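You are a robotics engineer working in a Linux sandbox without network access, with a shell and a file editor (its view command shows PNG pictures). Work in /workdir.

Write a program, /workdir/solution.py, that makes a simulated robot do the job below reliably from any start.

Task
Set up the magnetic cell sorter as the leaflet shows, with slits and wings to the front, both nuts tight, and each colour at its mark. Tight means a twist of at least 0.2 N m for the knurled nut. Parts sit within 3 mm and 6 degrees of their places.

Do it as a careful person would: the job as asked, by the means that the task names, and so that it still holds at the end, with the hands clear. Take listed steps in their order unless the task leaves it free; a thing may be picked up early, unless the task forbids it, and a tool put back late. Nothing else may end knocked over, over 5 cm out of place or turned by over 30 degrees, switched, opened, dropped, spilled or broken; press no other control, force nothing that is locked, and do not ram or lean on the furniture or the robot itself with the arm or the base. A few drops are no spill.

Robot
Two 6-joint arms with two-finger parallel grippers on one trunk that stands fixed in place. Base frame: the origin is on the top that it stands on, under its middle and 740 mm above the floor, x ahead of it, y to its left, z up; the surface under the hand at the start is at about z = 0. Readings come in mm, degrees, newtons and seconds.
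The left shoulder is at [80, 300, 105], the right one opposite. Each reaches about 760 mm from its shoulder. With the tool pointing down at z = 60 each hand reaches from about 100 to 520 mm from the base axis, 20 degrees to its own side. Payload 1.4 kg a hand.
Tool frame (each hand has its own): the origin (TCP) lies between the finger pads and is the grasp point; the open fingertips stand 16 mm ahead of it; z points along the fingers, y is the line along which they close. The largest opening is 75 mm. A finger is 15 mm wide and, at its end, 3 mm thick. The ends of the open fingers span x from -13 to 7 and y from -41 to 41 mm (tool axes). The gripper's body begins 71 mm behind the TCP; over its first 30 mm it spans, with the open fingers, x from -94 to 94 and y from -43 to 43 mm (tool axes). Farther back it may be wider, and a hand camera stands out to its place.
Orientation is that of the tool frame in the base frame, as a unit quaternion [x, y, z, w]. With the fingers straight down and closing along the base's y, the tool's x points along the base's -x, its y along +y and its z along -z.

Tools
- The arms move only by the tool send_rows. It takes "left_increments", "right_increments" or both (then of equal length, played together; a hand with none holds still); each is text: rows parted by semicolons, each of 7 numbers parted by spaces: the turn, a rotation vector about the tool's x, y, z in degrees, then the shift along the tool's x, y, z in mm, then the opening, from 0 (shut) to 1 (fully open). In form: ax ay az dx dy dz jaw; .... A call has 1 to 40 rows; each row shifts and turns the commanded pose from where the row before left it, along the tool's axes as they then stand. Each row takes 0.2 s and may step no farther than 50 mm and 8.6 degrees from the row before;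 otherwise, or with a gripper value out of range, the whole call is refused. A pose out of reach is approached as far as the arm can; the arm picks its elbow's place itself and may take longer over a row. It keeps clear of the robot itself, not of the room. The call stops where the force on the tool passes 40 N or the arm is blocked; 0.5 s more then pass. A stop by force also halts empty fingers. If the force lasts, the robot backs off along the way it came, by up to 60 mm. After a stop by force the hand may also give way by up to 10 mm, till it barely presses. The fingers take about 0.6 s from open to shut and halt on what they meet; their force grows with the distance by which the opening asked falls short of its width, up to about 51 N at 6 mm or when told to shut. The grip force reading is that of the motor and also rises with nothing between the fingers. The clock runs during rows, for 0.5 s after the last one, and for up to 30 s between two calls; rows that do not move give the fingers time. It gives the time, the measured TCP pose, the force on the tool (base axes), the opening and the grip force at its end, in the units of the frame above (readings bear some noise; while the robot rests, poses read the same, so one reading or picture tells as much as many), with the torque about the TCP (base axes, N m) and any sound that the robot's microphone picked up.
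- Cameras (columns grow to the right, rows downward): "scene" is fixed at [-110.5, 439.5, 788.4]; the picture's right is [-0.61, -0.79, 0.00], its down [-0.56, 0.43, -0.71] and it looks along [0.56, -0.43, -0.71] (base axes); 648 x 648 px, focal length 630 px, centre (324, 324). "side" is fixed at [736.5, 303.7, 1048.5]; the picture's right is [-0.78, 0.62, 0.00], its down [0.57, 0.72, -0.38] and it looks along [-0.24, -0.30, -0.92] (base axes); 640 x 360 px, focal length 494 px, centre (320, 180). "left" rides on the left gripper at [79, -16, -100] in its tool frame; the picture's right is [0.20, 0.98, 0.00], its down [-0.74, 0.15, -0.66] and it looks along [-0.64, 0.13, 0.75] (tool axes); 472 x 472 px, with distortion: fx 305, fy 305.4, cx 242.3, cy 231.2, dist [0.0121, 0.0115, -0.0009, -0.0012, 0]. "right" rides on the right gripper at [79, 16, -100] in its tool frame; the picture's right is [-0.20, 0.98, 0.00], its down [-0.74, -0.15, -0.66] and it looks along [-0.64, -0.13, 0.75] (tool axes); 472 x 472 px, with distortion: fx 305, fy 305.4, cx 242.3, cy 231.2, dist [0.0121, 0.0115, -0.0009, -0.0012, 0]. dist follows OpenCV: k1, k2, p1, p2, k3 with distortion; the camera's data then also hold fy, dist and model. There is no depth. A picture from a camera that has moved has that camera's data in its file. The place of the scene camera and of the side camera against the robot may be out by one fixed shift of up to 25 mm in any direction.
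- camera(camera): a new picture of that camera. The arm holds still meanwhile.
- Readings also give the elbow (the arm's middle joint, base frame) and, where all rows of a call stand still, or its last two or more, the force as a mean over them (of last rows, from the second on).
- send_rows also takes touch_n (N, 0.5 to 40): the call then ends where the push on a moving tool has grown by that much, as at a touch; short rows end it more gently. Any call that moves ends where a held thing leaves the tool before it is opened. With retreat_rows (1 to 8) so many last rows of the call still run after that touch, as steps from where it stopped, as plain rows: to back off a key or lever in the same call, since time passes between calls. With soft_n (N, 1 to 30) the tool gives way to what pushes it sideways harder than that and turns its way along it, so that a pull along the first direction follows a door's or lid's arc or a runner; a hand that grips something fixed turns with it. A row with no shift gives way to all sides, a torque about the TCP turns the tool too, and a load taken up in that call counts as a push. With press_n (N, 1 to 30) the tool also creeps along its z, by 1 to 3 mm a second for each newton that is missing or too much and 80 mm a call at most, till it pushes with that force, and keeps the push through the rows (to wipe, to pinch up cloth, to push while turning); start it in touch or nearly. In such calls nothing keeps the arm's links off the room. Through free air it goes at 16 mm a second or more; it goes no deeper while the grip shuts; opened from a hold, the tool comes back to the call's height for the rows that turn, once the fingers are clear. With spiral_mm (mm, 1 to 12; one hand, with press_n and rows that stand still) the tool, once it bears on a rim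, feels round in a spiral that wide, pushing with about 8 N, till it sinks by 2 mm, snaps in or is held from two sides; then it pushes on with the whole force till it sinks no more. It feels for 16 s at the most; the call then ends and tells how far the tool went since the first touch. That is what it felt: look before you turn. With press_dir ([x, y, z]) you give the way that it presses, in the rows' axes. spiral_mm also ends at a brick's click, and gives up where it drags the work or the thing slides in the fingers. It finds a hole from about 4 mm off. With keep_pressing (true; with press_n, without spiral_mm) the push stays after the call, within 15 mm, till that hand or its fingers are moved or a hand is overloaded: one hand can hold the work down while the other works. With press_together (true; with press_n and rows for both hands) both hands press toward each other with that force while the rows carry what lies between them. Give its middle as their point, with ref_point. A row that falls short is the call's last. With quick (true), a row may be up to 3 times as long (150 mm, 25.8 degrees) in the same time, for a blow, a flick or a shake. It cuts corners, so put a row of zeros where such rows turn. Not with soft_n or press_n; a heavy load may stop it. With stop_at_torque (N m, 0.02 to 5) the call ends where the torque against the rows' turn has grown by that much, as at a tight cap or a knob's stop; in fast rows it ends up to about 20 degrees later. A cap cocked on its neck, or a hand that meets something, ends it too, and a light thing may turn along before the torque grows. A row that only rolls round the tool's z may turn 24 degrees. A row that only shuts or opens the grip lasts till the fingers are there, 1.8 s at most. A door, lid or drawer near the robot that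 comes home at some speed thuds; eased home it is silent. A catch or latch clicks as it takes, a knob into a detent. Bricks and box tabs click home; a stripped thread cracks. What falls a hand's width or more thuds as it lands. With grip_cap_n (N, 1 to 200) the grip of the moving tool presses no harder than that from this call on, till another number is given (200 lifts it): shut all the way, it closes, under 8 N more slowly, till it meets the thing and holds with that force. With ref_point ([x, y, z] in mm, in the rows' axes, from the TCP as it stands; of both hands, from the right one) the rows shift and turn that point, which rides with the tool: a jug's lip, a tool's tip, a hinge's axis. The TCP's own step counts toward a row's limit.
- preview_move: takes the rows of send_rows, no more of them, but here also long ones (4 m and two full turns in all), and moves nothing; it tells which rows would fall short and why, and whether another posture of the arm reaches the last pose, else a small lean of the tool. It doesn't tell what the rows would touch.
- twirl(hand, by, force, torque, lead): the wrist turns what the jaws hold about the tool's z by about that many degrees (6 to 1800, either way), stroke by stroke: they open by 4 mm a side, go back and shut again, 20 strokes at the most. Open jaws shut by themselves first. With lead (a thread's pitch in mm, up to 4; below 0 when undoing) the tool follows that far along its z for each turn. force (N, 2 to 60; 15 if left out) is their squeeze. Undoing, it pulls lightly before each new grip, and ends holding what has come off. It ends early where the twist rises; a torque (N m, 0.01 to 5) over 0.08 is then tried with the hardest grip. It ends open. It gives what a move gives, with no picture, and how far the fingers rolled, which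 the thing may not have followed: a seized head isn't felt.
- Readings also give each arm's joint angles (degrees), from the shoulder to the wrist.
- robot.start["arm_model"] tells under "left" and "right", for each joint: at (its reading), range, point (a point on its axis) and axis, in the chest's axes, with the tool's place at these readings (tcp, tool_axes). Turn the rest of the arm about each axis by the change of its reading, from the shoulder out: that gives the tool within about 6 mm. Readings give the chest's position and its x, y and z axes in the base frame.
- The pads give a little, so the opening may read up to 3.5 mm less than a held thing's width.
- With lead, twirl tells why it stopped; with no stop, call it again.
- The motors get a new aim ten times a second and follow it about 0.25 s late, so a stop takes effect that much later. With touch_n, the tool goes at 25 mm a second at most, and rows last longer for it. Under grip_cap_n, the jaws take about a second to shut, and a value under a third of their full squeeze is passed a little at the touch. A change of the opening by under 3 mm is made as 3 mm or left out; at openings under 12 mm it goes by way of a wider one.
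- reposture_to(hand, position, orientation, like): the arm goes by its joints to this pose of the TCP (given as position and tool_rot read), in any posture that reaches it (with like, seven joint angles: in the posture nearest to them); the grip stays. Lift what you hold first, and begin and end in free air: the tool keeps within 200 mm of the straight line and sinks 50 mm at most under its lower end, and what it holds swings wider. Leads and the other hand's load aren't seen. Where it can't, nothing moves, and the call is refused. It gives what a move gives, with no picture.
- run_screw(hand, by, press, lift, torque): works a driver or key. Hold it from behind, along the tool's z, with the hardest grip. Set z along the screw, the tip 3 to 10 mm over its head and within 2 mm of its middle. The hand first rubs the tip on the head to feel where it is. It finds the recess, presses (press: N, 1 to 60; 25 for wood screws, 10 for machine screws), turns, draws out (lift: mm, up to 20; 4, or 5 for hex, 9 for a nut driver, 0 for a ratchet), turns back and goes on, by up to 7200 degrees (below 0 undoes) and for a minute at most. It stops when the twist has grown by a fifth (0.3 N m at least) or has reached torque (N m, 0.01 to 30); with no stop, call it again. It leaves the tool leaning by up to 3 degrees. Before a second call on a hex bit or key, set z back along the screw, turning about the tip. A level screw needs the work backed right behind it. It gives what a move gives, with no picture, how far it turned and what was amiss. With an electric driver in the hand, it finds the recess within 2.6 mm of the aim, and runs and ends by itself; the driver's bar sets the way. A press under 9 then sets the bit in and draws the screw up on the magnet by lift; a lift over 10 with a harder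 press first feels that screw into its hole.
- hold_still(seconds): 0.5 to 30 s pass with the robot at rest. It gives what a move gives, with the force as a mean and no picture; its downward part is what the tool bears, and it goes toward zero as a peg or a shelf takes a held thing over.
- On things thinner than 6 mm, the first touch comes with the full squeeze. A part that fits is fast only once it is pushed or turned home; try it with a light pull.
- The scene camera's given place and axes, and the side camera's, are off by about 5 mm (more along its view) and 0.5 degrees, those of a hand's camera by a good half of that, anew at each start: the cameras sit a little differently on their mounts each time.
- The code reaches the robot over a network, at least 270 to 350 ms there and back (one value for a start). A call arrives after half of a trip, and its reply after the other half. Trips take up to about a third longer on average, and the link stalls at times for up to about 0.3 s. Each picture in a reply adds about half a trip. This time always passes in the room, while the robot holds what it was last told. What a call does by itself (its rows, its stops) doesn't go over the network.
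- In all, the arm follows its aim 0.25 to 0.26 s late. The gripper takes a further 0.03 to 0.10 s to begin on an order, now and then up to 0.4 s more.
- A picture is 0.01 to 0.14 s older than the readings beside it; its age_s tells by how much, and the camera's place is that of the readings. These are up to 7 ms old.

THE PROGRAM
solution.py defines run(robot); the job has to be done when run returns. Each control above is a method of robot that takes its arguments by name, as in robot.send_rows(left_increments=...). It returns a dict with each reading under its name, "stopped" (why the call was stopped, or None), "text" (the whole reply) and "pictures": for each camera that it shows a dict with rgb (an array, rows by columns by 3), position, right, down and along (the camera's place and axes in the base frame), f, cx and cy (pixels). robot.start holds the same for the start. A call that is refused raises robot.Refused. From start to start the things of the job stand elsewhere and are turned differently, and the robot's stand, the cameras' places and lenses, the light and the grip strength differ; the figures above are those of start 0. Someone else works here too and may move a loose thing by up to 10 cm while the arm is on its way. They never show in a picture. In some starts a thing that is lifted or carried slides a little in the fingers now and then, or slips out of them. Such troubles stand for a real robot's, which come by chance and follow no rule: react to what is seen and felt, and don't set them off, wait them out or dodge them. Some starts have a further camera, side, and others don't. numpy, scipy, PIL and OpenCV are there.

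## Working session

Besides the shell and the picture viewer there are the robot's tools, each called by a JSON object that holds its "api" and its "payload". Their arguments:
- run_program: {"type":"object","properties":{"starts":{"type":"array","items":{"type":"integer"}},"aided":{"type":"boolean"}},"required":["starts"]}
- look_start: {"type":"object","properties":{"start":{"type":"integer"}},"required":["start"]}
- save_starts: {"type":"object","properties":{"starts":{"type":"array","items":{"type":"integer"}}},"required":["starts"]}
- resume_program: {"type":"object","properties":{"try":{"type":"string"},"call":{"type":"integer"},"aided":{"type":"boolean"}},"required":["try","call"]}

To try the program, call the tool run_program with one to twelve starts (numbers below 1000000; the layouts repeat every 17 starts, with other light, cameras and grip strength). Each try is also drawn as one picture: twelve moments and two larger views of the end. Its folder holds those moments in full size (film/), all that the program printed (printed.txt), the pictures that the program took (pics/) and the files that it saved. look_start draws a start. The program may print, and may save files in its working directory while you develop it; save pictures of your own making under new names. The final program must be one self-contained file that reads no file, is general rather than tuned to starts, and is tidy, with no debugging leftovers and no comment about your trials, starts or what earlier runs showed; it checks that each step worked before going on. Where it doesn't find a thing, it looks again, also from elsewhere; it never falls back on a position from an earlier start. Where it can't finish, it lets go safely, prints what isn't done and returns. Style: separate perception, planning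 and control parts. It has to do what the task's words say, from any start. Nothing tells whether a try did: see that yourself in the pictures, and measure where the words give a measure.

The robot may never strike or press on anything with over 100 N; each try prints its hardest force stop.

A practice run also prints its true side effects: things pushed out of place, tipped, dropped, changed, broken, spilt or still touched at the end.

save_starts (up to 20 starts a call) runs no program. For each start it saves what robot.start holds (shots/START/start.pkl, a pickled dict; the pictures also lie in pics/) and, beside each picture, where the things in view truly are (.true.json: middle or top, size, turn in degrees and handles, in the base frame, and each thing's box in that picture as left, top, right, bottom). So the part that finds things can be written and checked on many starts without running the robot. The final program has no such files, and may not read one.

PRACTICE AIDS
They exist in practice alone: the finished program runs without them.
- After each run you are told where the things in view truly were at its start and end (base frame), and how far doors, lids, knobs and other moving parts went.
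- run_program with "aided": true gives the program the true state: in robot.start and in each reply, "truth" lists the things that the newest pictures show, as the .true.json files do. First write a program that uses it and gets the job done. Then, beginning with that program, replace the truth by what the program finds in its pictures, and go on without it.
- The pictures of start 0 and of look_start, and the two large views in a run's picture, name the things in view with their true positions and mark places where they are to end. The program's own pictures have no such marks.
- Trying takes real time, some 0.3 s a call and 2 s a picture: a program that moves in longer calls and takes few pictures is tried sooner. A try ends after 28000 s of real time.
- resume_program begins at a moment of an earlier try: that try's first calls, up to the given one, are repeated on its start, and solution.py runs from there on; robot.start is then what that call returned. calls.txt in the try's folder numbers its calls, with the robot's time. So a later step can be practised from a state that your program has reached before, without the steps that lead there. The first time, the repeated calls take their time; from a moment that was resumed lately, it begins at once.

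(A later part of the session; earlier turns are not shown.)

```bash
cd /workdir && cat src/a_kin.py src/m_drive.py
```

```text
from collections import Counter
from contextlib import contextmanager
from functools import cached_property, lru_cache
from itertools import product
from typing import NamedTuple

import cv2
import numpy as np
from scipy.ndimage import map_coordinates, maximum_filter
from scipy.optimize import linear_sum_assignment
from scipy.sparse.csgraph import dijkstra
from scipy.spatial import ConvexHull
from scipy.spatial.transform import Rotation as Rot

UP = np.array([0.0, 0.0, 1.0])
HANDS = ("left", "right")


# ---------------------------------------------------------------- geometry

def other_than(hand):
    return HANDS[hand == "left"]


def unit(v):
    v = np.asarray(v, float)
    return v / np.linalg.norm(v, axis=-1, keepdims=True)


def wrap(deg):
    return (deg + 180.0) % 360.0 - 180.0


def axis_rot(axis, deg):
    """Rotation matrices about the coordinate axis 0, 1 or 2."""
    a = np.radians(np.asarray(deg, float))
    i, j = (axis + 1) % 3, (axis + 2) % 3
    R = np.zeros(a.shape + (3, 3))
    R[..., axis, axis] = 1.0
    R[..., i, i] = R[..., j, j] = np.cos(a)
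    R[..., j, i] = np.sin(a)
    R[..., i, j] = -np.sin(a)
    return R


def pose(R=None, p=(0.0, 0.0, 0.0)):
    """Homogeneous transforms; broadcasts over leading axes."""
    R = np.eye(3) if R is None else np.asarray(R, float)
    p = np.asarray(p, float)
    T = np.zeros(np.broadcast_shapes(R.shape[:-2], p.shape[:-1]) + (4, 4))
    T[..., :3, :3] = R
    T[..., :3, 3] = p
    T[..., 3, 3] = 1.0
    return T


def flat_pose(x, y, yaw, z=0.0):
    return pose(axis_rot(2, yaw), (x, y, z))


def inv(T):
    Rt = np.swapaxes(T[..., :3, :3], -1, -2)
    return pose(Rt, -(Rt @ T[..., :3, 3:])[..., 0])


def apply(T, pts):
    return np.asarray(pts, float) @ T[:3, :3].T + T[:3, 3]


def carry(T, pts):
    """A list of points under each of many transforms."""
    return pts @ np.swapaxes(T[..., :3, :3], -1, -2) + T[..., None, :3, 3]


def shifted(T, d):
    T = np.array(T, float)
    T[..., :3, 3] += d
    return T


def rotvec(R):
    return np.degrees(cv2.Rodrigues(np.ascontiguousarray(R[:3, :3]))[0].ravel())


def from_rotvec(deg):
    return cv2.Rodrigues(np.radians(np.asarray(deg, float)))[0]


def twist(v):
    return pose(from_rotvec(v[3:]), v[:3])


def untwist(T):
    return np.concatenate([T[:3, 3], rotvec(T)])


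def adjoint(T):
    """Carries a small motion (mm, degrees) from the frame T to the frame that T is given in."""
    A = np.zeros((6, 6))
    A[:3, :3] = A[3:, 3:] = T[:3, :3]
    x, y, z = np.radians(T[:3, 3])
    A[:3, 3:] = np.array([[0, -z, y], [z, 0, -x], [-y, x, 0]]) @ T[:3, :3]
    return A


def yaw_of(T):
    return float(np.degrees(np.arctan2(T[1, 0] - T[0, 1], T[0, 0] + T[1, 1])))


def read_pose(reply, hand):
    return pose(Rot.from_quat(reply[hand + "_tool_rot"]).as_matrix(), reply[hand + "_position"])


def tool_rot(heading, tilt):
    """Tool axes with level jaws, the fingers leaning from straight down toward the heading."""
    return axis_rot(2, heading) @ axis_rot(1, 180.0 - np.asarray(tilt, float))


def blend(A, B, s):
    return pose(A[:3, :3] @ from_rotvec(s * rotvec(A[:3, :3].T @ B[:3, :3])),
                (1 - s) * A[:3, 3] + s * B[:3, 3])


def planar(P):
    """Places on the table are also written as complex numbers, and turns as those of length one."""
    return P[..., 0] + 1j * P[..., 1]


def spatial(place, z=0.0):
    return np.stack(np.broadcast_arrays(np.real(place), np.imag(place), z), -1)


def lying_at(place, turn):
    return pose(axis_rot(2, np.angle(turn, deg=True)), spatial(place))


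# -------------------------------------------------------------- kinematics

class Kinematics:
    """One arm. Joints: swing, shoulder, elbow, pitch, yaw, roll, in degrees as read."""

    SHOULDER_OUT, UPPER, FORE, FORE_BEND = 20.0, 264.03, 252.24, 13.76
    WRIST, HAND, CRANK = 74.0, 166.3, 44.0
    LOW = np.array([-148.0, -88.0, 22.0, -88.0, 20.0, -118.0])
    HIGH = np.array([173.0, 118.0, 172.0, 88.0, 160.0, 118.0])

    def __init__(self, hand):
        self.sign = 1.0 if hand == "right" else -1.0
        self.root = np.array([60.0, -300.0 * self.sign, 105.0])

    def chain(self, q):
        """Shoulder, elbow, pitch joint and yaw joint as points, and the tool pose."""
        q = np.asarray(q, float)
        swing = axis_rot(2, self.sign * q[..., 0])
        shoulder = self.root + self.SHOULDER_OUT * swing[..., :, 0]
        elbow = shoulder + self.UPPER * (swing @ axis_rot(1, q[..., 1]))[..., :, 2]
        pitch = elbow + self.FORE * (swing @ axis_rot(1, q[..., 1] + q[..., 2] - self.FORE_BEND))[..., :, 2]
        R = swing @ axis_rot(1, q[..., 1] + q[..., 2] + q[..., 3])
        yaw = pitch + self.WRIST * R[..., :, 2]
        R = R @ axis_rot(0, self.sign * (q[..., 4] - 90.0)) @ axis_rot(2, self.sign * q[..., 5])
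        return shoulder, elbow, pitch, yaw, pose(R, yaw + self.HAND * R[..., :, 2] + self.CRANK * R[..., :, 0])

    def forward(self, q):
        return self.chain(q)[4]

    def axes(self, q):
        """A point on each joint's axis, the axes' directions, and the tool pose."""
        shoulder, elbow, pitch, yaw, T = self.chain(q)
        level = axis_rot(2, self.sign * q[0])[:, 1]
        across = np.cross(level, (yaw - pitch) / self.WRIST)
        return (np.array([self.root, shoulder, elbow, pitch, yaw, yaw]),
                np.array([self.sign * UP, level, level, level, self.sign * across, self.sign * T[:3, 2]]), T)

    def gravity(self, q, load=0.0):
        """Torque of the arm's weight and of a load (kg) about each joint, in N m."""
        at, along, T = self.axes(q)
        middles = np.array([(at[1] + at[2]) / 2, (at[2] + at[3]) / 2, (at[3] + 3 * at[4]) / 4,
                            apply(T, (-40.0, 0.0, -106.0)), T[:3, 3]])
        borne = np.array([1.47, 0.98, 0.47, 1.0, load]) * (np.array([1, 2, 3, 5, 5]) >= np.arange(6)[:, None])
        lever = borne @ middles - borne.sum(1)[:, None] * at
        return 9.81e-3 * (lever[:, 0] * along[:, 1] - lever[:, 1] * along[:, 0])

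    def inverse(self, T):
        """Joint angles, and the least room in degrees to a limit (negative: out of reach)."""
        R = T[..., :3, :3]
        w = T[..., :3, 3] - self.HAND * R[..., :, 2] - self.CRANK * R[..., :, 0] - self.root
        swing = np.degrees(np.arctan2(w[..., 1], w[..., 0]))
        L = axis_rot(2, -swing) @ R
        total = np.degrees(np.arctan2(L[..., 0, 2], L[..., 2, 2]))
        total = np.where(total < -45.0, total + 360.0, total)
        yaw = -np.degrees(np.arcsin(np.clip(L[..., 1, 2], -1, 1)))
        roll = np.degrees(np.arctan2(L[..., 1, 0], L[..., 1, 1]))
        r = np.hypot(w[..., 0], w[..., 1]) - self.SHOULDER_OUT - self.WRIST * np.sin(np.radians(total))
        h = w[..., 2] - self.WRIST * np.cos(np.radians(total))
        d = np.hypot(r, h)
        bend = np.arccos(np.clip((d * d - self.UPPER ** 2 - self.FORE ** 2) / (2 * self.UPPER * self.FORE), -1, 1))
        shoulder = np.degrees(np.arctan2(r, h) - np.arctan2(self.FORE * np.sin(bend), self.UPPER + self.FORE * np.cos(bend)))
        elbow = np.degrees(bend) + self.FORE_BEND
        q = np.stack([self.sign * swing, shoulder, elbow, total - shoulder - elbow,
                      90.0 + self.sign * yaw, self.sign * roll], -1)
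        return q, self.room(q)

    def room(self, q):
        return np.minimum(q - self.LOW, self.HIGH - q).min(-1)

    RADII = np.array([50, 55, 42, 42, 42, 42, 50, 45, 40, 40, 40, 40, 42, 38, 42, 33, 33, 48, 48, 30, 22, 22.0])
    STATIC, LIMB, WRIST_ON = slice(0, 6), slice(2, 17), slice(13, None)

    def spheres(self, q):
        """Middles of the spheres (of RADII) that cover the arm from its foot to its fingers, and the tool pose."""
        shoulder, elbow, pitch, yaw, T = self.chain(q)
        level = axis_rot(2, self.sign * np.asarray(q)[..., 0])[..., :, 1]
        bend = elbow + 0.057 * (pitch - elbow) + 0.231 * np.cross(pitch - elbow, level)
        motor = yaw + 68.0 * np.cross(yaw - pitch, level) / self.WRIST
        hand = np.array([(-44, 0, -135), (-44, 0, -100), (-41, -32, -72), (-41, 32, -72), (-12, 0, -20),
                         (35, 9 * self.sign, -121), (86, 17.5 * self.sign, -108)], float)
        points = ([shoulder * (1, 1, 0.35)] + [shoulder + s * (elbow - shoulder) for s in np.linspace(0, 1, 6)]
                  + [bend + s * (pitch - bend) for s in np.linspace(0, 1, 6)] + [yaw, motor])
        return np.concatenate([np.stack(points, -2), carry(T, hand)], -2), T


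# ------------------------------------------------------------------ control

class Trouble(Exception):
    """A step did not go as planned."""


class Missed(Trouble):
    """A thing is not where it was believed to be."""

    def __init__(self, thing):
        super().__init__(f"the {thing.name} is not where it was expected")
        self.thing = thing


class Driver:
    """Moves the arms to true poses, against their friction, and keeps the world model in step."""

    BAND = np.array([0.25, 0.65, 0.55, 0.52, 0.48, 0.4])
    JERK = np.array([0.12, 0.17, 0.24, 0.18, 0.18, 0.18])
    STIFFNESS = np.radians([80.0, 80.0, 80.0, 5.0, 5.0, 5.0])
    SUBSETS = (np.arange(1, 64)[:, None] >> np.arange(6) & 1).astype(bool)
    FAST, SLOW, CREEP = 42.0, 12.0, 4.0
    STRETCHED = 40.0

    def __init__(self, robot, world):
        self.robot, self.world, self.reply = robot, world, robot.start
        self.aim = {hand: read_pose(robot.start, hand) for hand in HANDS}
        self.lost = {hand: False for hand in HANDS}
        self.opening = {hand: robot.start[hand + "_gripper_width"] for hand in HANDS}
        self.sag = {hand: np.zeros(6) for hand in HANDS}
        self.force = {hand: (np.zeros(3), np.zeros(3)) for hand in HANDS}

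    def lead(self, hand, q):
        """How far the aim must lead the joints for the hand to exert its force at its point of the tool."""
        force, point = self.force[hand]
        at, along, T = self.world.arms[hand].kin.axes(q)
        return self.sag[hand] + np.cross(along, apply(T, point) - at) @ force / 1000.0 / self.STIFFNESS

    def lag(self, hand):
        """How far the joints stand from where the aim should have brought them."""
        arm = self.world.arms[hand]
        return arm.kin.inverse(self.aim[hand])[0] - arm.q - self.lead(hand, arm.q)

    def joints(self, hand, T):
        """The true joint angles for a true pose of the tool."""
        arm = self.world.arms[hand]
        return arm.kin.inverse(inv(arm.foot) @ T)[0]

    def note(self, reply, hand=None, path=()):
        self.reply = reply
        for name, arm in self.world.arms.items():
            q = arm.kin.inverse(read_pose(reply, name))[0]
            arm.moved(q, arm.side_after((list(path[:-2]) if name == hand else []) + [q]))
            arm.width = reply[name + "_gripper_width"]

    def picture(self, camera):
        return self.world.view(camera, self.robot.camera(camera=camera)["pictures"][camera])

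    def send(self, hand, aims, path=(), **options):
        """Send commanded poses as rows; gives None, or why the call ended early."""
        rows, before = [], self.aim[hand]
        for aim in aims:
            step = untwist(inv(before) @ aim)
            parts = int(max(np.linalg.norm(step[:3]) / 49.0, np.linalg.norm(step[3:]) / 8.5)) + 1
            for k in range(parts):
                to = blend(before, aim, 1.0 / (parts - k))
                step, before = untwist(inv(before) @ to), to
                rows.append(" ".join("%.3f" % v for v in (*step[3:], *step[:3], min(self.opening[hand] / 75.0, 1.0))))
        for first in range(0, len(rows), 40):
            reply = self.robot.send_rows(**{hand + "_increments": ";".join(rows[first:first + 40])}, **options)
            why = reply["stopped"] or ("out of reach" if "out of reach" in reply["text"] else None)
            if why:
                self.note(reply)
                self.aim[hand], self.lost[hand] = read_pose(reply, hand), True
                return why
        self.note(reply, hand, path)
        self.aim[hand] = before
        return None

    def resync(self, hand):
        """Make the commanded pose known again, with the hand in free air."""
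        T = read_pose(self.reply, hand)
        self.note(self.robot.reposture_to(hand=hand, position=T[:3, 3].tolist(),
                                          orientation=Rot.from_matrix(T[:3, :3]).as_quat().tolist()))
        self.aim[hand], self.lost[hand] = T, False

    def follow(self, hand, corners, pace=FAST, **options):
        """Go through true joint angles, easing in and out; `pace` is the longest row in mm."""
        arm = self.world.arms[hand]
        corners = np.vstack([arm.true_joints(), corners])
        fine = np.vstack([np.linspace(a, b, 12, endpoint=False) for a, b in zip(corners, corners[1:])] + [corners[-1]])
        T = arm.kin.forward(fine)
        turns = np.degrees(np.linalg.norm(np.diff(T[:, :3, :3], axis=0), axis=(1, 2))) / np.sqrt(2)
        run = np.append(0, np.cumsum(np.maximum(np.linalg.norm(np.diff(T[:, :3, 3], axis=0), axis=1), 5.5 * turns) + 1e-6))
        count = int(run[-1] / pace + 2.4)
        speed = np.minimum(1.0, 0.3 + 0.35 * np.minimum(np.arange(count), np.arange(count)[::-1]))
        marks = run[-1] * np.cumsum(speed) / speed.sum()
        path = [arm.reading_for(q) for q in np.stack([np.interp(marks, run, column) for column in fine.T], 1)]
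        aims, side, before = [], np.zeros(6), arm.q
        for q in path:
            side, before = np.clip(side + (q - before) / 0.2, -1, 1), q
            aims.append(q + self.BAND * side + self.lead(hand, q))
        aims.insert(0, arm.q + 0.7 * self.BAND * np.clip((path[0] - arm.q) / 0.2, -1, 1) + self.lead(hand, arm.q))
        why = self.send(hand, arm.kin.forward(np.array(aims)), path, **options)
        self.short = path[-1] - arm.q
        return why

    def line(self, hand, poses, pace=SLOW, **options):
        """Go along straight lines through true poses of the tool."""
        poses = [self.world.arms[hand].pose()] + list(poses)
        steps = [blend(A, B, s) for A, B in zip(poses, poses[1:])
                 for s in np.linspace(0, 1, 2 + int(np.abs(untwist(inv(A) @ B) * (1, 1, 1, 4, 4, 4)).max() / 10))[1:]]
        return self.follow(hand, self.joints(hand, np.array(steps)), pace, **options)

    def learn_sag(self, hand):
        """After a move through free air, what is left of the way shows a steady pull on the joints."""
        if self.world.arms[hand].q[2] > self.STRETCHED:
            self.sag[hand] += 0.3 * np.clip(self.short, -1.0, 1.0) + self.short - np.clip(self.short, -0.8, 0.8)

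    def miss(self, hand, T, point=(0.0, 0.0, 0.0)):
        """The shift of a point of the tool and the turn, in base axes, that remain to reach a pose."""
        now = self.world.arms[hand].pose()
        return np.concatenate([apply(T, point) - apply(now, point), rotvec(T[:3, :3] @ now[:3, :3].T)])

    def settle(self, hand, T, point=(0.0, 0.0, 0.0), across=1.0, height=1.5, turn=1.2, tries=6):
        """Nudge as few joints as will do until a point of the tool is within these bounds of its place."""
        arm, scale = self.world.arms[hand], 1.0 / np.array([across, across, height, turn, turn, turn])
        urge = np.zeros(6)
        for attempt in range(tries + 1):
            miss = self.miss(hand, T, point) * scale
            if max(np.hypot(*miss[:2]), abs(miss[2]), np.linalg.norm(miss[3:])) < 1:
                return True
            if attempt == tries:
                return False
            at, along, now = arm.kin.axes(arm.true_joints())
            J = np.vstack([np.radians(np.cross(along, apply(now, point) - at)).T, along.T]) * scale[:, None]
            best = (np.inf, None)
            for chosen in self.SUBSETS:
                step = np.zeros(6)
                step[chosen] = np.linalg.solve(J[:, chosen].T @ J[:, chosen] + 0.05 * np.eye(chosen.sum()), J[:, chosen].T @ miss)
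                cost = ((miss - J @ step) ** 2).sum() + ((J * self.JERK)[:, chosen] ** 2).sum()
                best = min(best, (cost, step), key=lambda r: r[0])
            way, before = np.sign(best[1]), arm.q
            step = best[1] - arm.terms[3] * (way - arm.side) * np.abs(way)
            urge = np.where(urge * way > 0, urge, 0.0)
            if self.send(hand, [arm.kin.forward(before + step + way * self.BAND + urge + self.lead(hand, before))]):
                return False
            urge += np.where(np.abs(arm.q - before) < 0.07, 0.14 * way, -urge)
            self.sag[hand] += 0.2 * np.clip(before + step - arm.q, -2, 2) * (np.abs(arm.q - before) >= 0.07)

    def relax(self, hand):
        """Take the aim back to where the hand is, so that it presses on nothing."""
        arm = self.world.arms[hand]
        return self.send(hand, [arm.kin.forward(arm.q + self.lead(hand, arm.q))])

    def jaws(self, hand, opening, force=None):
        """Open or shut the fingers; gives their opening afterwards."""
        self.opening[hand] = opening
        options = {} if force is None else {"grip_cap_n": force}
        self.send(hand, [self.aim[hand]], **options)
        return self.world.arms[hand].width
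```

```bash
cd /workdir && cat src/n_move.py src/o_handle.py
```

```text
class Mover:
    """Takes the arms through free room, keeps them out of each other's way, and notices what goes amiss."""

    def __init__(self, drive):
        self.drive, self.world, self.busy = drive, drive.world, None

    def cargo(self, hand):
        thing = self.world.held_by(hand)
        return None if thing is None else apply(thing.local, thing.shape.skin(12.0))

    def emptied(self, hand):
        """Whether the fingers have lost what they held."""
        thing = self.world.held_by(hand)
        return thing is not None and self.world.arms[hand].width < 0.5 * HANDLING[thing.kind].width

    def check(self, hand, stop=None):
        if stop:
            raise Trouble(stop)
        if self.emptied(hand):
            raise Trouble("the part has left the fingers")

    def line(self, hand, poses, pace=Driver.SLOW):
        self.check(hand, self.drive.line(hand, poses, pace))

    def travel(self, hand, q):
        """Go to true joint angles if there is a way."""
        drive, arm = self.drive, self.world.arms[hand]
        self.busy = hand
        if drive.lost[hand]:
            drive.resync(hand)
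        router = Router(Room(self.world), hand, max(arm.width, drive.opening[hand]), self.cargo(hand))
        way = router.find(arm.true_joints(), q)
        if way is not None:
            self.check(hand, drive.follow(hand, way))
            drive.learn_sag(hand)
        return way is not None

    def wait(self, hand, theirs, distance=100.0):
        """Have an arm wait at least this far from some postures of the other one, if it can."""
        arm = self.world.arms[hand]
        here = arm.true_joints()
        if np.abs(RESTS - here).max(1).min() < 4.0 and apart(self.world, other_than(hand), theirs, here) > distance:
            return True
        for q in waiting_postures(self.world, Room(self.world), hand, theirs, self.cargo(hand)):
            if np.abs(q - here).max() < 4.0 or self.travel(hand, q):
                return True
        return False

    def rest(self, hand):
        return self.wait(hand, self.world.arms[other_than(hand)].true_joints()[None], 0.0)

    def go(self, hand, q, then=()):
        """Go to true joint angles, with the other arm clear of these and of the tool poses that follow."""
        arm = self.world.arms[hand]
        if arm.kin.room(q) < -1.0:
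            raise Trouble("the place is out of reach")
        postures = np.array([*np.linspace(arm.true_joints(), q, 5), *(self.drive.joints(hand, T) for T in then)])
        if not self.wait(other_than(hand), postures):
            self.rest(hand)
            self.wait(other_than(hand), postures)
        if not self.travel(hand, q) and not (self.wait(other_than(hand), postures, 150.0) and self.travel(hand, q)):
            raise Trouble("there is no free way")

    def approach(self, hand, poses):
        """Go to the first of the tool poses that a piece of work needs."""
        self.go(hand, self.drive.joints(hand, poses[0]), poses[1:])

    def withdraw(self, hand, without=()):
        """Back the hand off in the direction with the most room."""
        arm, T = self.world.arms[hand], self.world.arms[hand].pose()
        ends = [backed(T, 55.0), shifted(T, 50.0 * UP), T @ pose(p=(0, 0, -55.0)), backed(T, 35.0), shifted(T, 30.0 * UP),
                T @ pose(p=(0, 0, -30.0))]
        q = self.drive.joints(hand, np.array([[blend(T, end, s) for s in (0.3, 0.6, 1.0)] for end in ends]))
        gap = Room(self.world, without).clearance(hand, q, arm.width, self.cargo(hand))
        merit = np.minimum(gap, 3.0 * arm.kin.room(q)).sum(1) - (0, 1, 2, 8, 8, 9)
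        return self.drive.line(hand, [ends[merit.argmax()]])


class Scout:
    """Takes pictures, from where they are needed, and finds things again that are not where they were."""

    def __init__(self, mover):
        self.mover, self.drive, self.world = mover, mover.drive, mover.world
        self.finder = Finder(self.world)
        self.fixed = [name for name in self.world.cameras if name not in HANDS]
        self.sweeps = {hand: SWEEP[SWEEP[:, 0] > arm.q[0] - 35.0] for hand, arm in self.world.arms.items()}

    def survey(self):
        """Raise both arms and sweep their cameras over the table."""
        world, drive = self.world, self.drive
        views, homes = [world.view(name, data) for name, data in drive.reply["pictures"].items()], {}
        for hand, arm in world.arms.items():
            homes[hand] = RESTS[np.abs(RESTS - (arm.q[0], -15, 80, 85, 90, 0)).sum(1).argmin()]
            self.mover.check(hand, drive.follow(hand, [arm.true_joints() - (0, 25, 0, 0, 0, 0), homes[hand]]))
            drive.resync(hand)
        views += [drive.picture(name) for name in self.fixed]
        for hand in HANDS:
            for q in self.sweeps[hand]:
                self.mover.check(hand, drive.follow(hand, [q]))
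                drive.learn_sag(hand)
                views.append(drive.picture(hand))
            self.mover.check(hand, drive.follow(hand, [homes[hand]]))
        with world.meanwhile():
            self.finder.build(views)
        return views

    def look(self, camera):
        """Take a picture and check all things against it."""
        view = self.drive.picture(camera)
        self.world.recall(view)
        self.world.sight_fingers(view)
        view.verdict = self.world.observe(view, self.world.things)
        for thing, seen in view.verdict.items():
            if seen or (seen is False and (camera in HANDS or not thing.small)):
                thing.misses = 0 if seen else thing.misses + 1
        return view

    def round_about(self, point, distance, count, beside=15.0, used=()):
        """Views of a point from the cameras of the empty hands, each from a new direction."""
        used = list(used)
        for _ in range(count):
            room = Room(self.world)
            options = [(vantage(self.world, room, hand, point, distance, used, beside), hand)
                       for hand in HANDS if self.world.held_by(hand) is None]
            options = [(*option, hand) for option, hand in options if option]
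            if options:
                _, q, direction, hand = min(options, key=lambda option: option[0])
                used.append(direction)
                yield from self.look_from(hand, q)

    def look_from(self, hand, q):
        self.drive.opening[hand] = 75.0
        idle = other_than(hand)
        if self.world.held_by(idle) is None:
            self.mover.wait(idle, np.linspace(self.world.arms[hand].true_joints(), q, 5))
        if Room(self.world).clearance(hand, q, 75.0) > 10.0 and self.mover.travel(hand, q):
            yield self.look(hand)

    def tour(self, point):
        """Batches of views: round a point first, then of the whole table."""
        if point is not None:
            yield [self.look(name) for name in self.fixed] + list(self.round_about(point, 230.0, 2))
            yield list(self.round_about(point, 170.0, 3))
        for hand in HANDS:
            if self.world.held_by(hand) is None:
                views = [view for q in self.sweeps[hand] for view in self.look_from(hand, q)]
                self.mover.rest(hand)
                yield views + [self.look(name) for name in self.fixed]
        spots = np.mgrid[120:760:160, -640:560:160, 20:21].reshape(3, -1).T.astype(float)
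        spots = spots[self.world.inland(spots) > -60.0]
        for first in range(0, len(spots), 4):
            yield [view for spot in spots[first:first + 4] for view in self.round_about(spot, 260.0, 1)]

    def confirm(self, thing, view=None):
        """Whether a thing is where it is believed to be; where the views do not tell, it is taken to be."""
        votes = [] if view is None else [view.verdict.get(thing)]
        views = self.round_about(thing.middle(), 150.0 if thing.small else 220.0, 4, thing.shape.ball()[1])
        while votes.count(True) <= votes.count(False) < 3:
            view = next(views, None)
            if view is None:
                break
            votes.append(view.verdict.get(thing))
        return votes.count(True) >= votes.count(False)

    def locate(self, thing, near=None, guesses=()):
        """Find a thing: where it is believed to be, at guessed (support, pose) pairs, round there, and else anywhere."""
        views, finder = [], self.finder
        for batch in self.tour(thing.middle() if thing.known else near):
            views += batch
            with self.world.meanwhile():
                for support in thing.lineage()[:-1]:
                    if finder.votes(support, views) < 0:
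                        finder.seek(support, views)
                if finder.recognise(thing, views, guesses) or finder.seek(thing, views):
                    thing.misses = 0
                    return True
        return False


# ------------------------------------------------------- control: handling parts

class Handler:
    """Picks parts up, lays them down, lowers them into their seats, and slides things along the table."""

    IN_HAND, SLID = (0.9, 0.3, 0.9, 0.4, 1.5, 0.4), (3.0, 0.2, 3.0, 0.3, 5.0, 0.3)
    OFFSETS = (0.0, 0.0, 1.5, -1.5, 1.3j, -1.3j, 3.0, -3.0)
    NO_FORCE = (np.zeros(3), np.zeros(3))

    def __init__(self, scout):
        self.scout, self.mover, self.drive, self.world = scout, scout.mover, scout.drive, scout.world
        self.touched = None

    def expect(self, hand, thing):
        """Look at a thing that the hand is about to touch."""
        self.touched = thing
        thing.loosen(SEATED if thing.parent else resting(0.5, 0.3))
        witness = thing.lineage()[0] if thing.kind == "column" else thing
        if self.scout.look(hand).verdict.get(witness) is False:
            raise Missed(witness)

    def shut(self, hand, width, force):
        """Shut the fingers on something of this width."""
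        for _ in range(3):
            found = self.drive.jaws(hand, 0.0, force)
            if found < width + 1.0:
                break
        if not -4.5 < found - width < 3.0:
            raise Trouble(f"the fingers met {found:.0f} mm in place of {width:.0f} mm")

    def grasp(self, hand, thing, grip, width, force, then=(), start=backed, spare=SPARE):
        """Look at a thing from close by, and grip it; `then` are the tool poses that will follow."""
        self.drive.opening[hand] = width + spare
        tool = thing.pose() @ grip
        self.mover.approach(hand, [start(tool, Planner.HOVER), tool, *then])
        self.expect(hand, thing)
        tool = thing.pose() @ grip
        self.mover.line(hand, [start(tool, 15.0), tool])
        self.drive.settle(hand, tool, tries=3)
        if np.linalg.norm(self.drive.miss(hand, tool)[:3]) > 5.0:
            raise Trouble("the hand has met something on its way to the grip")
        self.shut(hand, width, force)

    def pick(self, hand, thing, grip):
        """Grip a part and lift it free; the fingers have set it straight between them."""
        arm, handling, lift = self.world.arms[hand], HANDLING[thing.kind], lift_for(thing)
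        self.grasp(hand, thing, grip, handling.width, handling.force, [shifted(thing.pose() @ grip, lift * UP)])
        thing.origin = thing.parent, thing.local
        thing.hand_to(arm)
        L, point = thing.local, apply(inv(thing.local), (0.0, 0.0, 5.0))
        point *= (0, 0, 1) if thing.small else (1, 0, 1)
        axis = L[:3, 2] if thing.small else L[:3, 1]
        R = from_rotvec(np.degrees(np.cross(axis, unit(axis * ((1, 0, 1) if thing.small else (0, 1, 0)))))) @ L[:3, :3]
        thing.put(arm, pose(R, apply(L, point) * (1, 0, 1) - R @ point), self.IN_HAND)
        thing.seated, arm.load = False, handling.mass
        self.drive.force[hand] = 9.81 * handling.mass * UP, apply(thing.local, thing.shape.ball()[0])
        self.drive.relax(hand)
        self.mover.line(hand, [shifted(arm.pose(), lift * UP)])

    def inspect(self, hand, thing, support=None):
        """Measure how a part lies in the fingers, where it may have slid, and where its support is."""
        view = self.scout.look(hand)
        if not view.verdict.get(thing):
            thing.loosen(self.SLID)
            self.world.observe(view, [thing])
        for link in support.lineage()[:1] if support else ():
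            if view.verdict.get(link) is False:
                raise Missed(link)
        return view

    def second_opinion(self, hand, thing, view):
        """Have the other hand's camera look from the side at the held part and what lies under it."""
        thing.loosen(self.SLID)
        self.world.observe(view, [thing])
        foot = thing.pose()[:3, 3]
        for _ in self.scout.round_about(foot, 200.0, 1, thing.shape.ball()[1], [unit(foot - view.T[:3, 3])]):
            self.mover.rest(other_than(hand))

    def unload(self, hand):
        self.drive.force[hand], self.world.arms[hand].load = self.NO_FORCE, 0.0
        self.drive.relax(hand)

    def release(self, hand, thing, support, local, sigma):
        """Let go of a part that rests at a pose on a support, back off and look at it."""
        self.unload(hand)
        thing.put(support, local, sigma)
        self.drive.jaws(hand, HANDLING[thing.kind].width + 10.0)
        self.mover.check(hand, self.mover.withdraw(hand, [thing]))
        return self.scout.look(hand)

    def lay(self, hand, thing, place):
        """Set the held part down on the table."""
        def tool(z):
            return shifted(place, z * UP) @ inv(thing.local)

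        self.mover.approach(hand, [tool(Planner.LIFT), tool(0.0)])
        self.inspect(hand, thing)
        self.mover.line(hand, [tool(5.0)])
        self.drive.settle(hand, tool(5.0), thing.local[:3, 3], across=3.0, tries=3)
        self.mover.line(hand, [tool(-2.0)], Driver.CREEP)
        rest = shifted(place, (thing.pose() - place)[:3, 3] * (1, 1, 0))
        view = self.release(hand, thing, None, rest, resting(2.5, 2.0) if place[2, 2] > 0.7 else (3, 3, 0.5, 2, 2, 5))
        if not self.scout.confirm(thing, view):
            raise Missed(thing)

    def lower(self, hand, thing, place, depth):
        """Aim the held part just over the mouth of its place and lower it; False where it bears on something."""
        handling, above = HANDLING[thing.kind], depth + 3.5
        tools = {z: shifted(place, z * UP) @ inv(thing.local) for z in (above, *np.arange(above - 9.0, 2.0, -10.0), -1.0)}
        for z, tool in tools.items():
            self.mover.line(hand, [tool], Driver.SLOW if z == above else 3.0 if z > above - 12.0 else 6.0)
            if z == above:
                self.drive.settle(hand, tool, thing.local[:3, 3], handling.across, 1.2, handling.turn, 8)
                continue
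            corners = thing.shape.corners
            if (apply(thing.pose(), corners) - apply(tool @ thing.local, corners))[:, 2].max() > (3.5 if z > 0 else 4.8):
                return False
        return True

    def aims(self, hand, thing, support, seat, rise):
        """Poses at which to try the held part, each after a fresh look from above the seat."""
        arm = self.world.arms[hand]
        for attempt, offset in enumerate(self.OFFSETS):
            hover = shifted(support.pose() @ seat, rise * UP) @ inv(thing.local)
            if attempt == 0:
                self.mover.approach(hand, [hover, shifted(hover, -rise * UP)])
            else:
                self.mover.line(hand, [shifted(arm.pose(), (hover - arm.pose())[2, 3] * UP), hover])
                thing.loosen(0.5 * np.array(self.IN_HAND))
            self.drive.settle(hand, hover, across=3.0, height=3.0, tries=2)
            view = self.inspect(hand, thing, support)
            if attempt == 1:
                self.second_opinion(hand, thing, view)
            ahead = planar(np.cross(UP, hover[:3, 1]))
            yield shifted(support.pose() @ seat, spatial(offset * ahead))

    def insert(self, hand, thing, support, seat, turn, depth):
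        """Put the held part, turned by one of its symmetries, into a seat; gives a view of it there, or None."""
        for place in self.aims(hand, thing, support, seat @ turn, depth + 12.0):
            if self.lower(hand, thing, place, depth):
                return self.release(hand, thing, support, seat, SEATED)
        self.mover.line(hand, [shifted(self.world.arms[hand].pose(), (depth + 12.0) * UP)])
        return None

    def put_down(self, hand, thing, support, local):
        """Put the held part on the table or into a holder."""
        if support is None:
            return self.lay(hand, thing, local)
        depth = apply(inv(local), support.shape.corners)[:, 2].max()
        if self.insert(hand, thing, support, local, np.eye(4), depth) is None:
            raise Trouble(f"the {thing.name} does not go into its holder")

    def drag(self, hand, tools):
        """Take the hand, and what it has hold of, along the table, making up for how far it trails."""
        self.mover.line(hand, tools[1:], 10.0)
        for _ in range(3):
            rest = self.drive.miss(hand, tools[-1])[:3] * (1, 1, 0)
            if np.linalg.norm(rest) > 6.0:
                aim = self.drive.aim[hand]
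                self.mover.check(hand, self.drive.send(hand, [shifted(aim, s * rest) for s in (0.25, 0.5, 0.75, 1.0)]))

    def tow(self, tow):
        """Pull the stand along by a post."""
        hand, stand, arm = tow.hand, self.world.stand, self.world.arms[tow.hand]
        grips = inv(tow.track[0]) @ tow.tools
        self.grasp(hand, stand, grips[0], 14.0, 200.0, tow.tools, lambda T, distance: T @ pose(p=(0, 0, -distance)), 26.0)
        track = stand.pose() @ inv(tow.track[0]) @ tow.track
        try:
            self.drag(hand, stand.pose() @ grips)
        finally:
            self.unload(hand)
            posts = carry(track, spatial(np.array([tow.post])))[:, 0]
            k = np.linalg.norm((posts - arm.pose()[:3, 3])[:, :2], axis=1).argmin()
            stand.put(None, shifted(track[k], (arm.pose()[:3, 3] - posts[k]) * (1, 1, 0)), resting(12.0, 7.0))
        self.drive.jaws(hand, 45.0)
        self.mover.line(hand, [arm.pose() @ pose(p=(0, 0, -Planner.HOVER))])

    def rake(self, thing, pull):
        """Draw a far part nearer along the table."""
        hand, arm = pull.hand, self.world.arms[pull.hand]
        if pull.gripped:
            grips, handling = inv(pull.track[0]) @ pull.tools, HANDLING[thing.kind]
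            self.grasp(hand, thing, grips[0], handling.width, handling.force, pull.tools)
            self.drag(hand, thing.pose() @ grips)
            self.unload(hand)
            self.drive.jaws(hand, handling.width + 14.0)
        else:
            self.drive.opening[hand] = 0.0
            self.mover.approach(hand, [shifted(pull.tools[0], Raker.HOVER * UP), *pull.tools])
            self.expect(hand, thing)
            self.mover.line(hand, [shifted(pull.tools[0], 4.0 * UP)])
            self.drive.settle(hand, shifted(pull.tools[0], 4.0 * UP), across=2.0, height=2.5, turn=3.0, tries=3)
            self.drive.force[hand] = -(2.0 + 7.0 * HANDLING[thing.kind].mass) * UP, np.array([0.0, 0.0, 15.0])
            self.mover.line(hand, pull.tools[:1], Driver.CREEP)
            self.mover.line(hand, pull.tools[1:], 10.0)
            self.unload(hand)
        thing.put(None, pull.track[-1], resting(12.0, 7.0))
        self.mover.line(hand, [shifted(arm.pose(), 45.0 * UP)])


class Tightener:
    """Starts the nuts on their posts, runs them down stroke by stroke and tightens them."""

    PITCH, HOME, TORQUE, LEAST_TORQUE = 1.25, POST_SHOULDER + BAR_TOP, 0.55, 0.36

    def __init__(self, handler):
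        self.handler, self.scout, self.mover = handler, handler.scout, handler.mover
        self.drive, self.world = handler.drive, handler.world

    def swing(self, hand, place, grip, first, last, pace=Driver.FAST):
        headings = np.linspace(first, last, 2 + int(abs(last - first) / 11.0))[1:]
        self.mover.line(hand, turned_about(place, grip, headings), pace)

    def start(self, hand, nut, seat):
        """Set the held nut on its post and turn it, under a light push, till it has sunk onto the thread.

        Gives a view of it there, or None.
        """
        world, drive, arm = self.world, self.drive, self.world.arms[hand]
        top = apply(world.stand.pose(), seat[:3, 3])
        first, last = longest_stroke(arm, top, inv(nut.local), Room(world, [world.bar]))
        if first - last < 15.0:
            return None
        turned = inv(world.stand.pose()) @ turned_about(top, inv(nut.local), first) @ nut.local
        for place in self.handler.aims(hand, nut, world.stand, turned, rise_for("nut")):
            grip, point, top = inv(nut.local), nut.local[:3, 3], place[:3, 3]
            over = turned_about(top + (POST_TOP + 3.0 - NUT_START) * UP, grip, first)
            self.mover.line(hand, [over])
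            drive.settle(hand, over, point, 0.5, 1.2, 1.0, 8)
            self.mover.line(hand, [turned_about(top - UP, grip, first)], 3.0)
            carrying, drive.force[hand] = drive.force[hand], (-2.0 * UP, point)
            for ends in ((first, last), (last, first), (first, last)):
                self.swing(hand, top - UP, grip, *ends, 30.0)
                if ends[1] == last and nut.pose()[2, 3] < top[2] + 2.1:
                    return self.handler.release(hand, nut, world.stand, seat, (0.2, 0.2, 1.0, 0.5, 0.5, 0.1))
            drive.force[hand] = carrying
        self.mover.line(hand, [shifted(arm.pose(), rise_for("nut") * UP)])
        return None

    def torque(self, hand):
        return self.drive.reply[hand + "_torque"][2]

    def wrench(self, hand, place, grip, first, last):
        """Turn in small steps till the twist is high enough; gives whether it has become so."""
        torques, heading = [0.0], first
        while heading > last + 3.0:
            heading = max(heading - (7.0 if torques[-1] > 0.18 else 16.0), last)
            self.mover.line(hand, [turned_about(place, grip, heading)], 20.0)
            torques.append(self.torque(hand))
            if np.mean(torques[-2:]) > self.TORQUE or (len(torques) > 6 and min(torques[-6:]) > self.LEAST_TORQUE):
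                return True
        return False

    def tighten(self, nut, seat):
        """Run a started nut down and tighten it."""
        world, drive, width = self.world, self.drive, HANDLING["nut"].width
        hand, grip, first, last = best_stroke(world, nut)
        point, heights, tight = inv(grip)[:3, 3], [], False
        per_turn = int(np.ceil(360.0 / max(first - last, 10.0)))
        drive.opening[hand] = width + 12.0
        stroke = turned_about(nut.pose()[:3, 3], grip, np.linspace(first, last, 5))
        self.mover.approach(hand, [shifted(stroke[0], rise_for("nut") * UP), *stroke])
        self.handler.expect(hand, nut)
        while not tight and len(heights) < 10 * per_turn:
            place = apply(world.stand.pose(), (*seat[:2, 3], max(nut.local[2, 3], self.HOME)))
            if heights:
                self.swing(hand, place, grip, last, first)
            else:
                self.mover.line(hand, [turned_about(place, grip, first)])
            drive.settle(hand, turned_about(place, grip, first), point, 1.0, 1.2, 2.0, 4)
            heights.append(nut.local[2, 3])
            snug = heights[-1] < self.HOME + 0.5 or (len(heights) > per_turn and heights[-1 - per_turn] - heights[-1] < 0.35)
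            self.handler.shut(hand, width, 200.0 if snug else 20.0)
            drive.force[hand] = -(1.5 if heights[-1] > NUT_START - 1.5 else 0.0) * UP, point
            if snug:
                tight = self.wrench(hand, place, grip, first, last)
            else:
                self.swing(hand, place - 0.4 * UP, grip, first, last)
            self.handler.unload(hand)
            drive.jaws(hand, width + 12.0)
            nut.loosen((0, 0, 0.6, 0, 0, 0))
            self.scout.look(hand)
        self.mover.check(hand, self.mover.withdraw(hand, [nut]))
        if not tight or nut.local[2, 3] > self.HOME + 2.5:
            raise Trouble("the nut does not run down")
```

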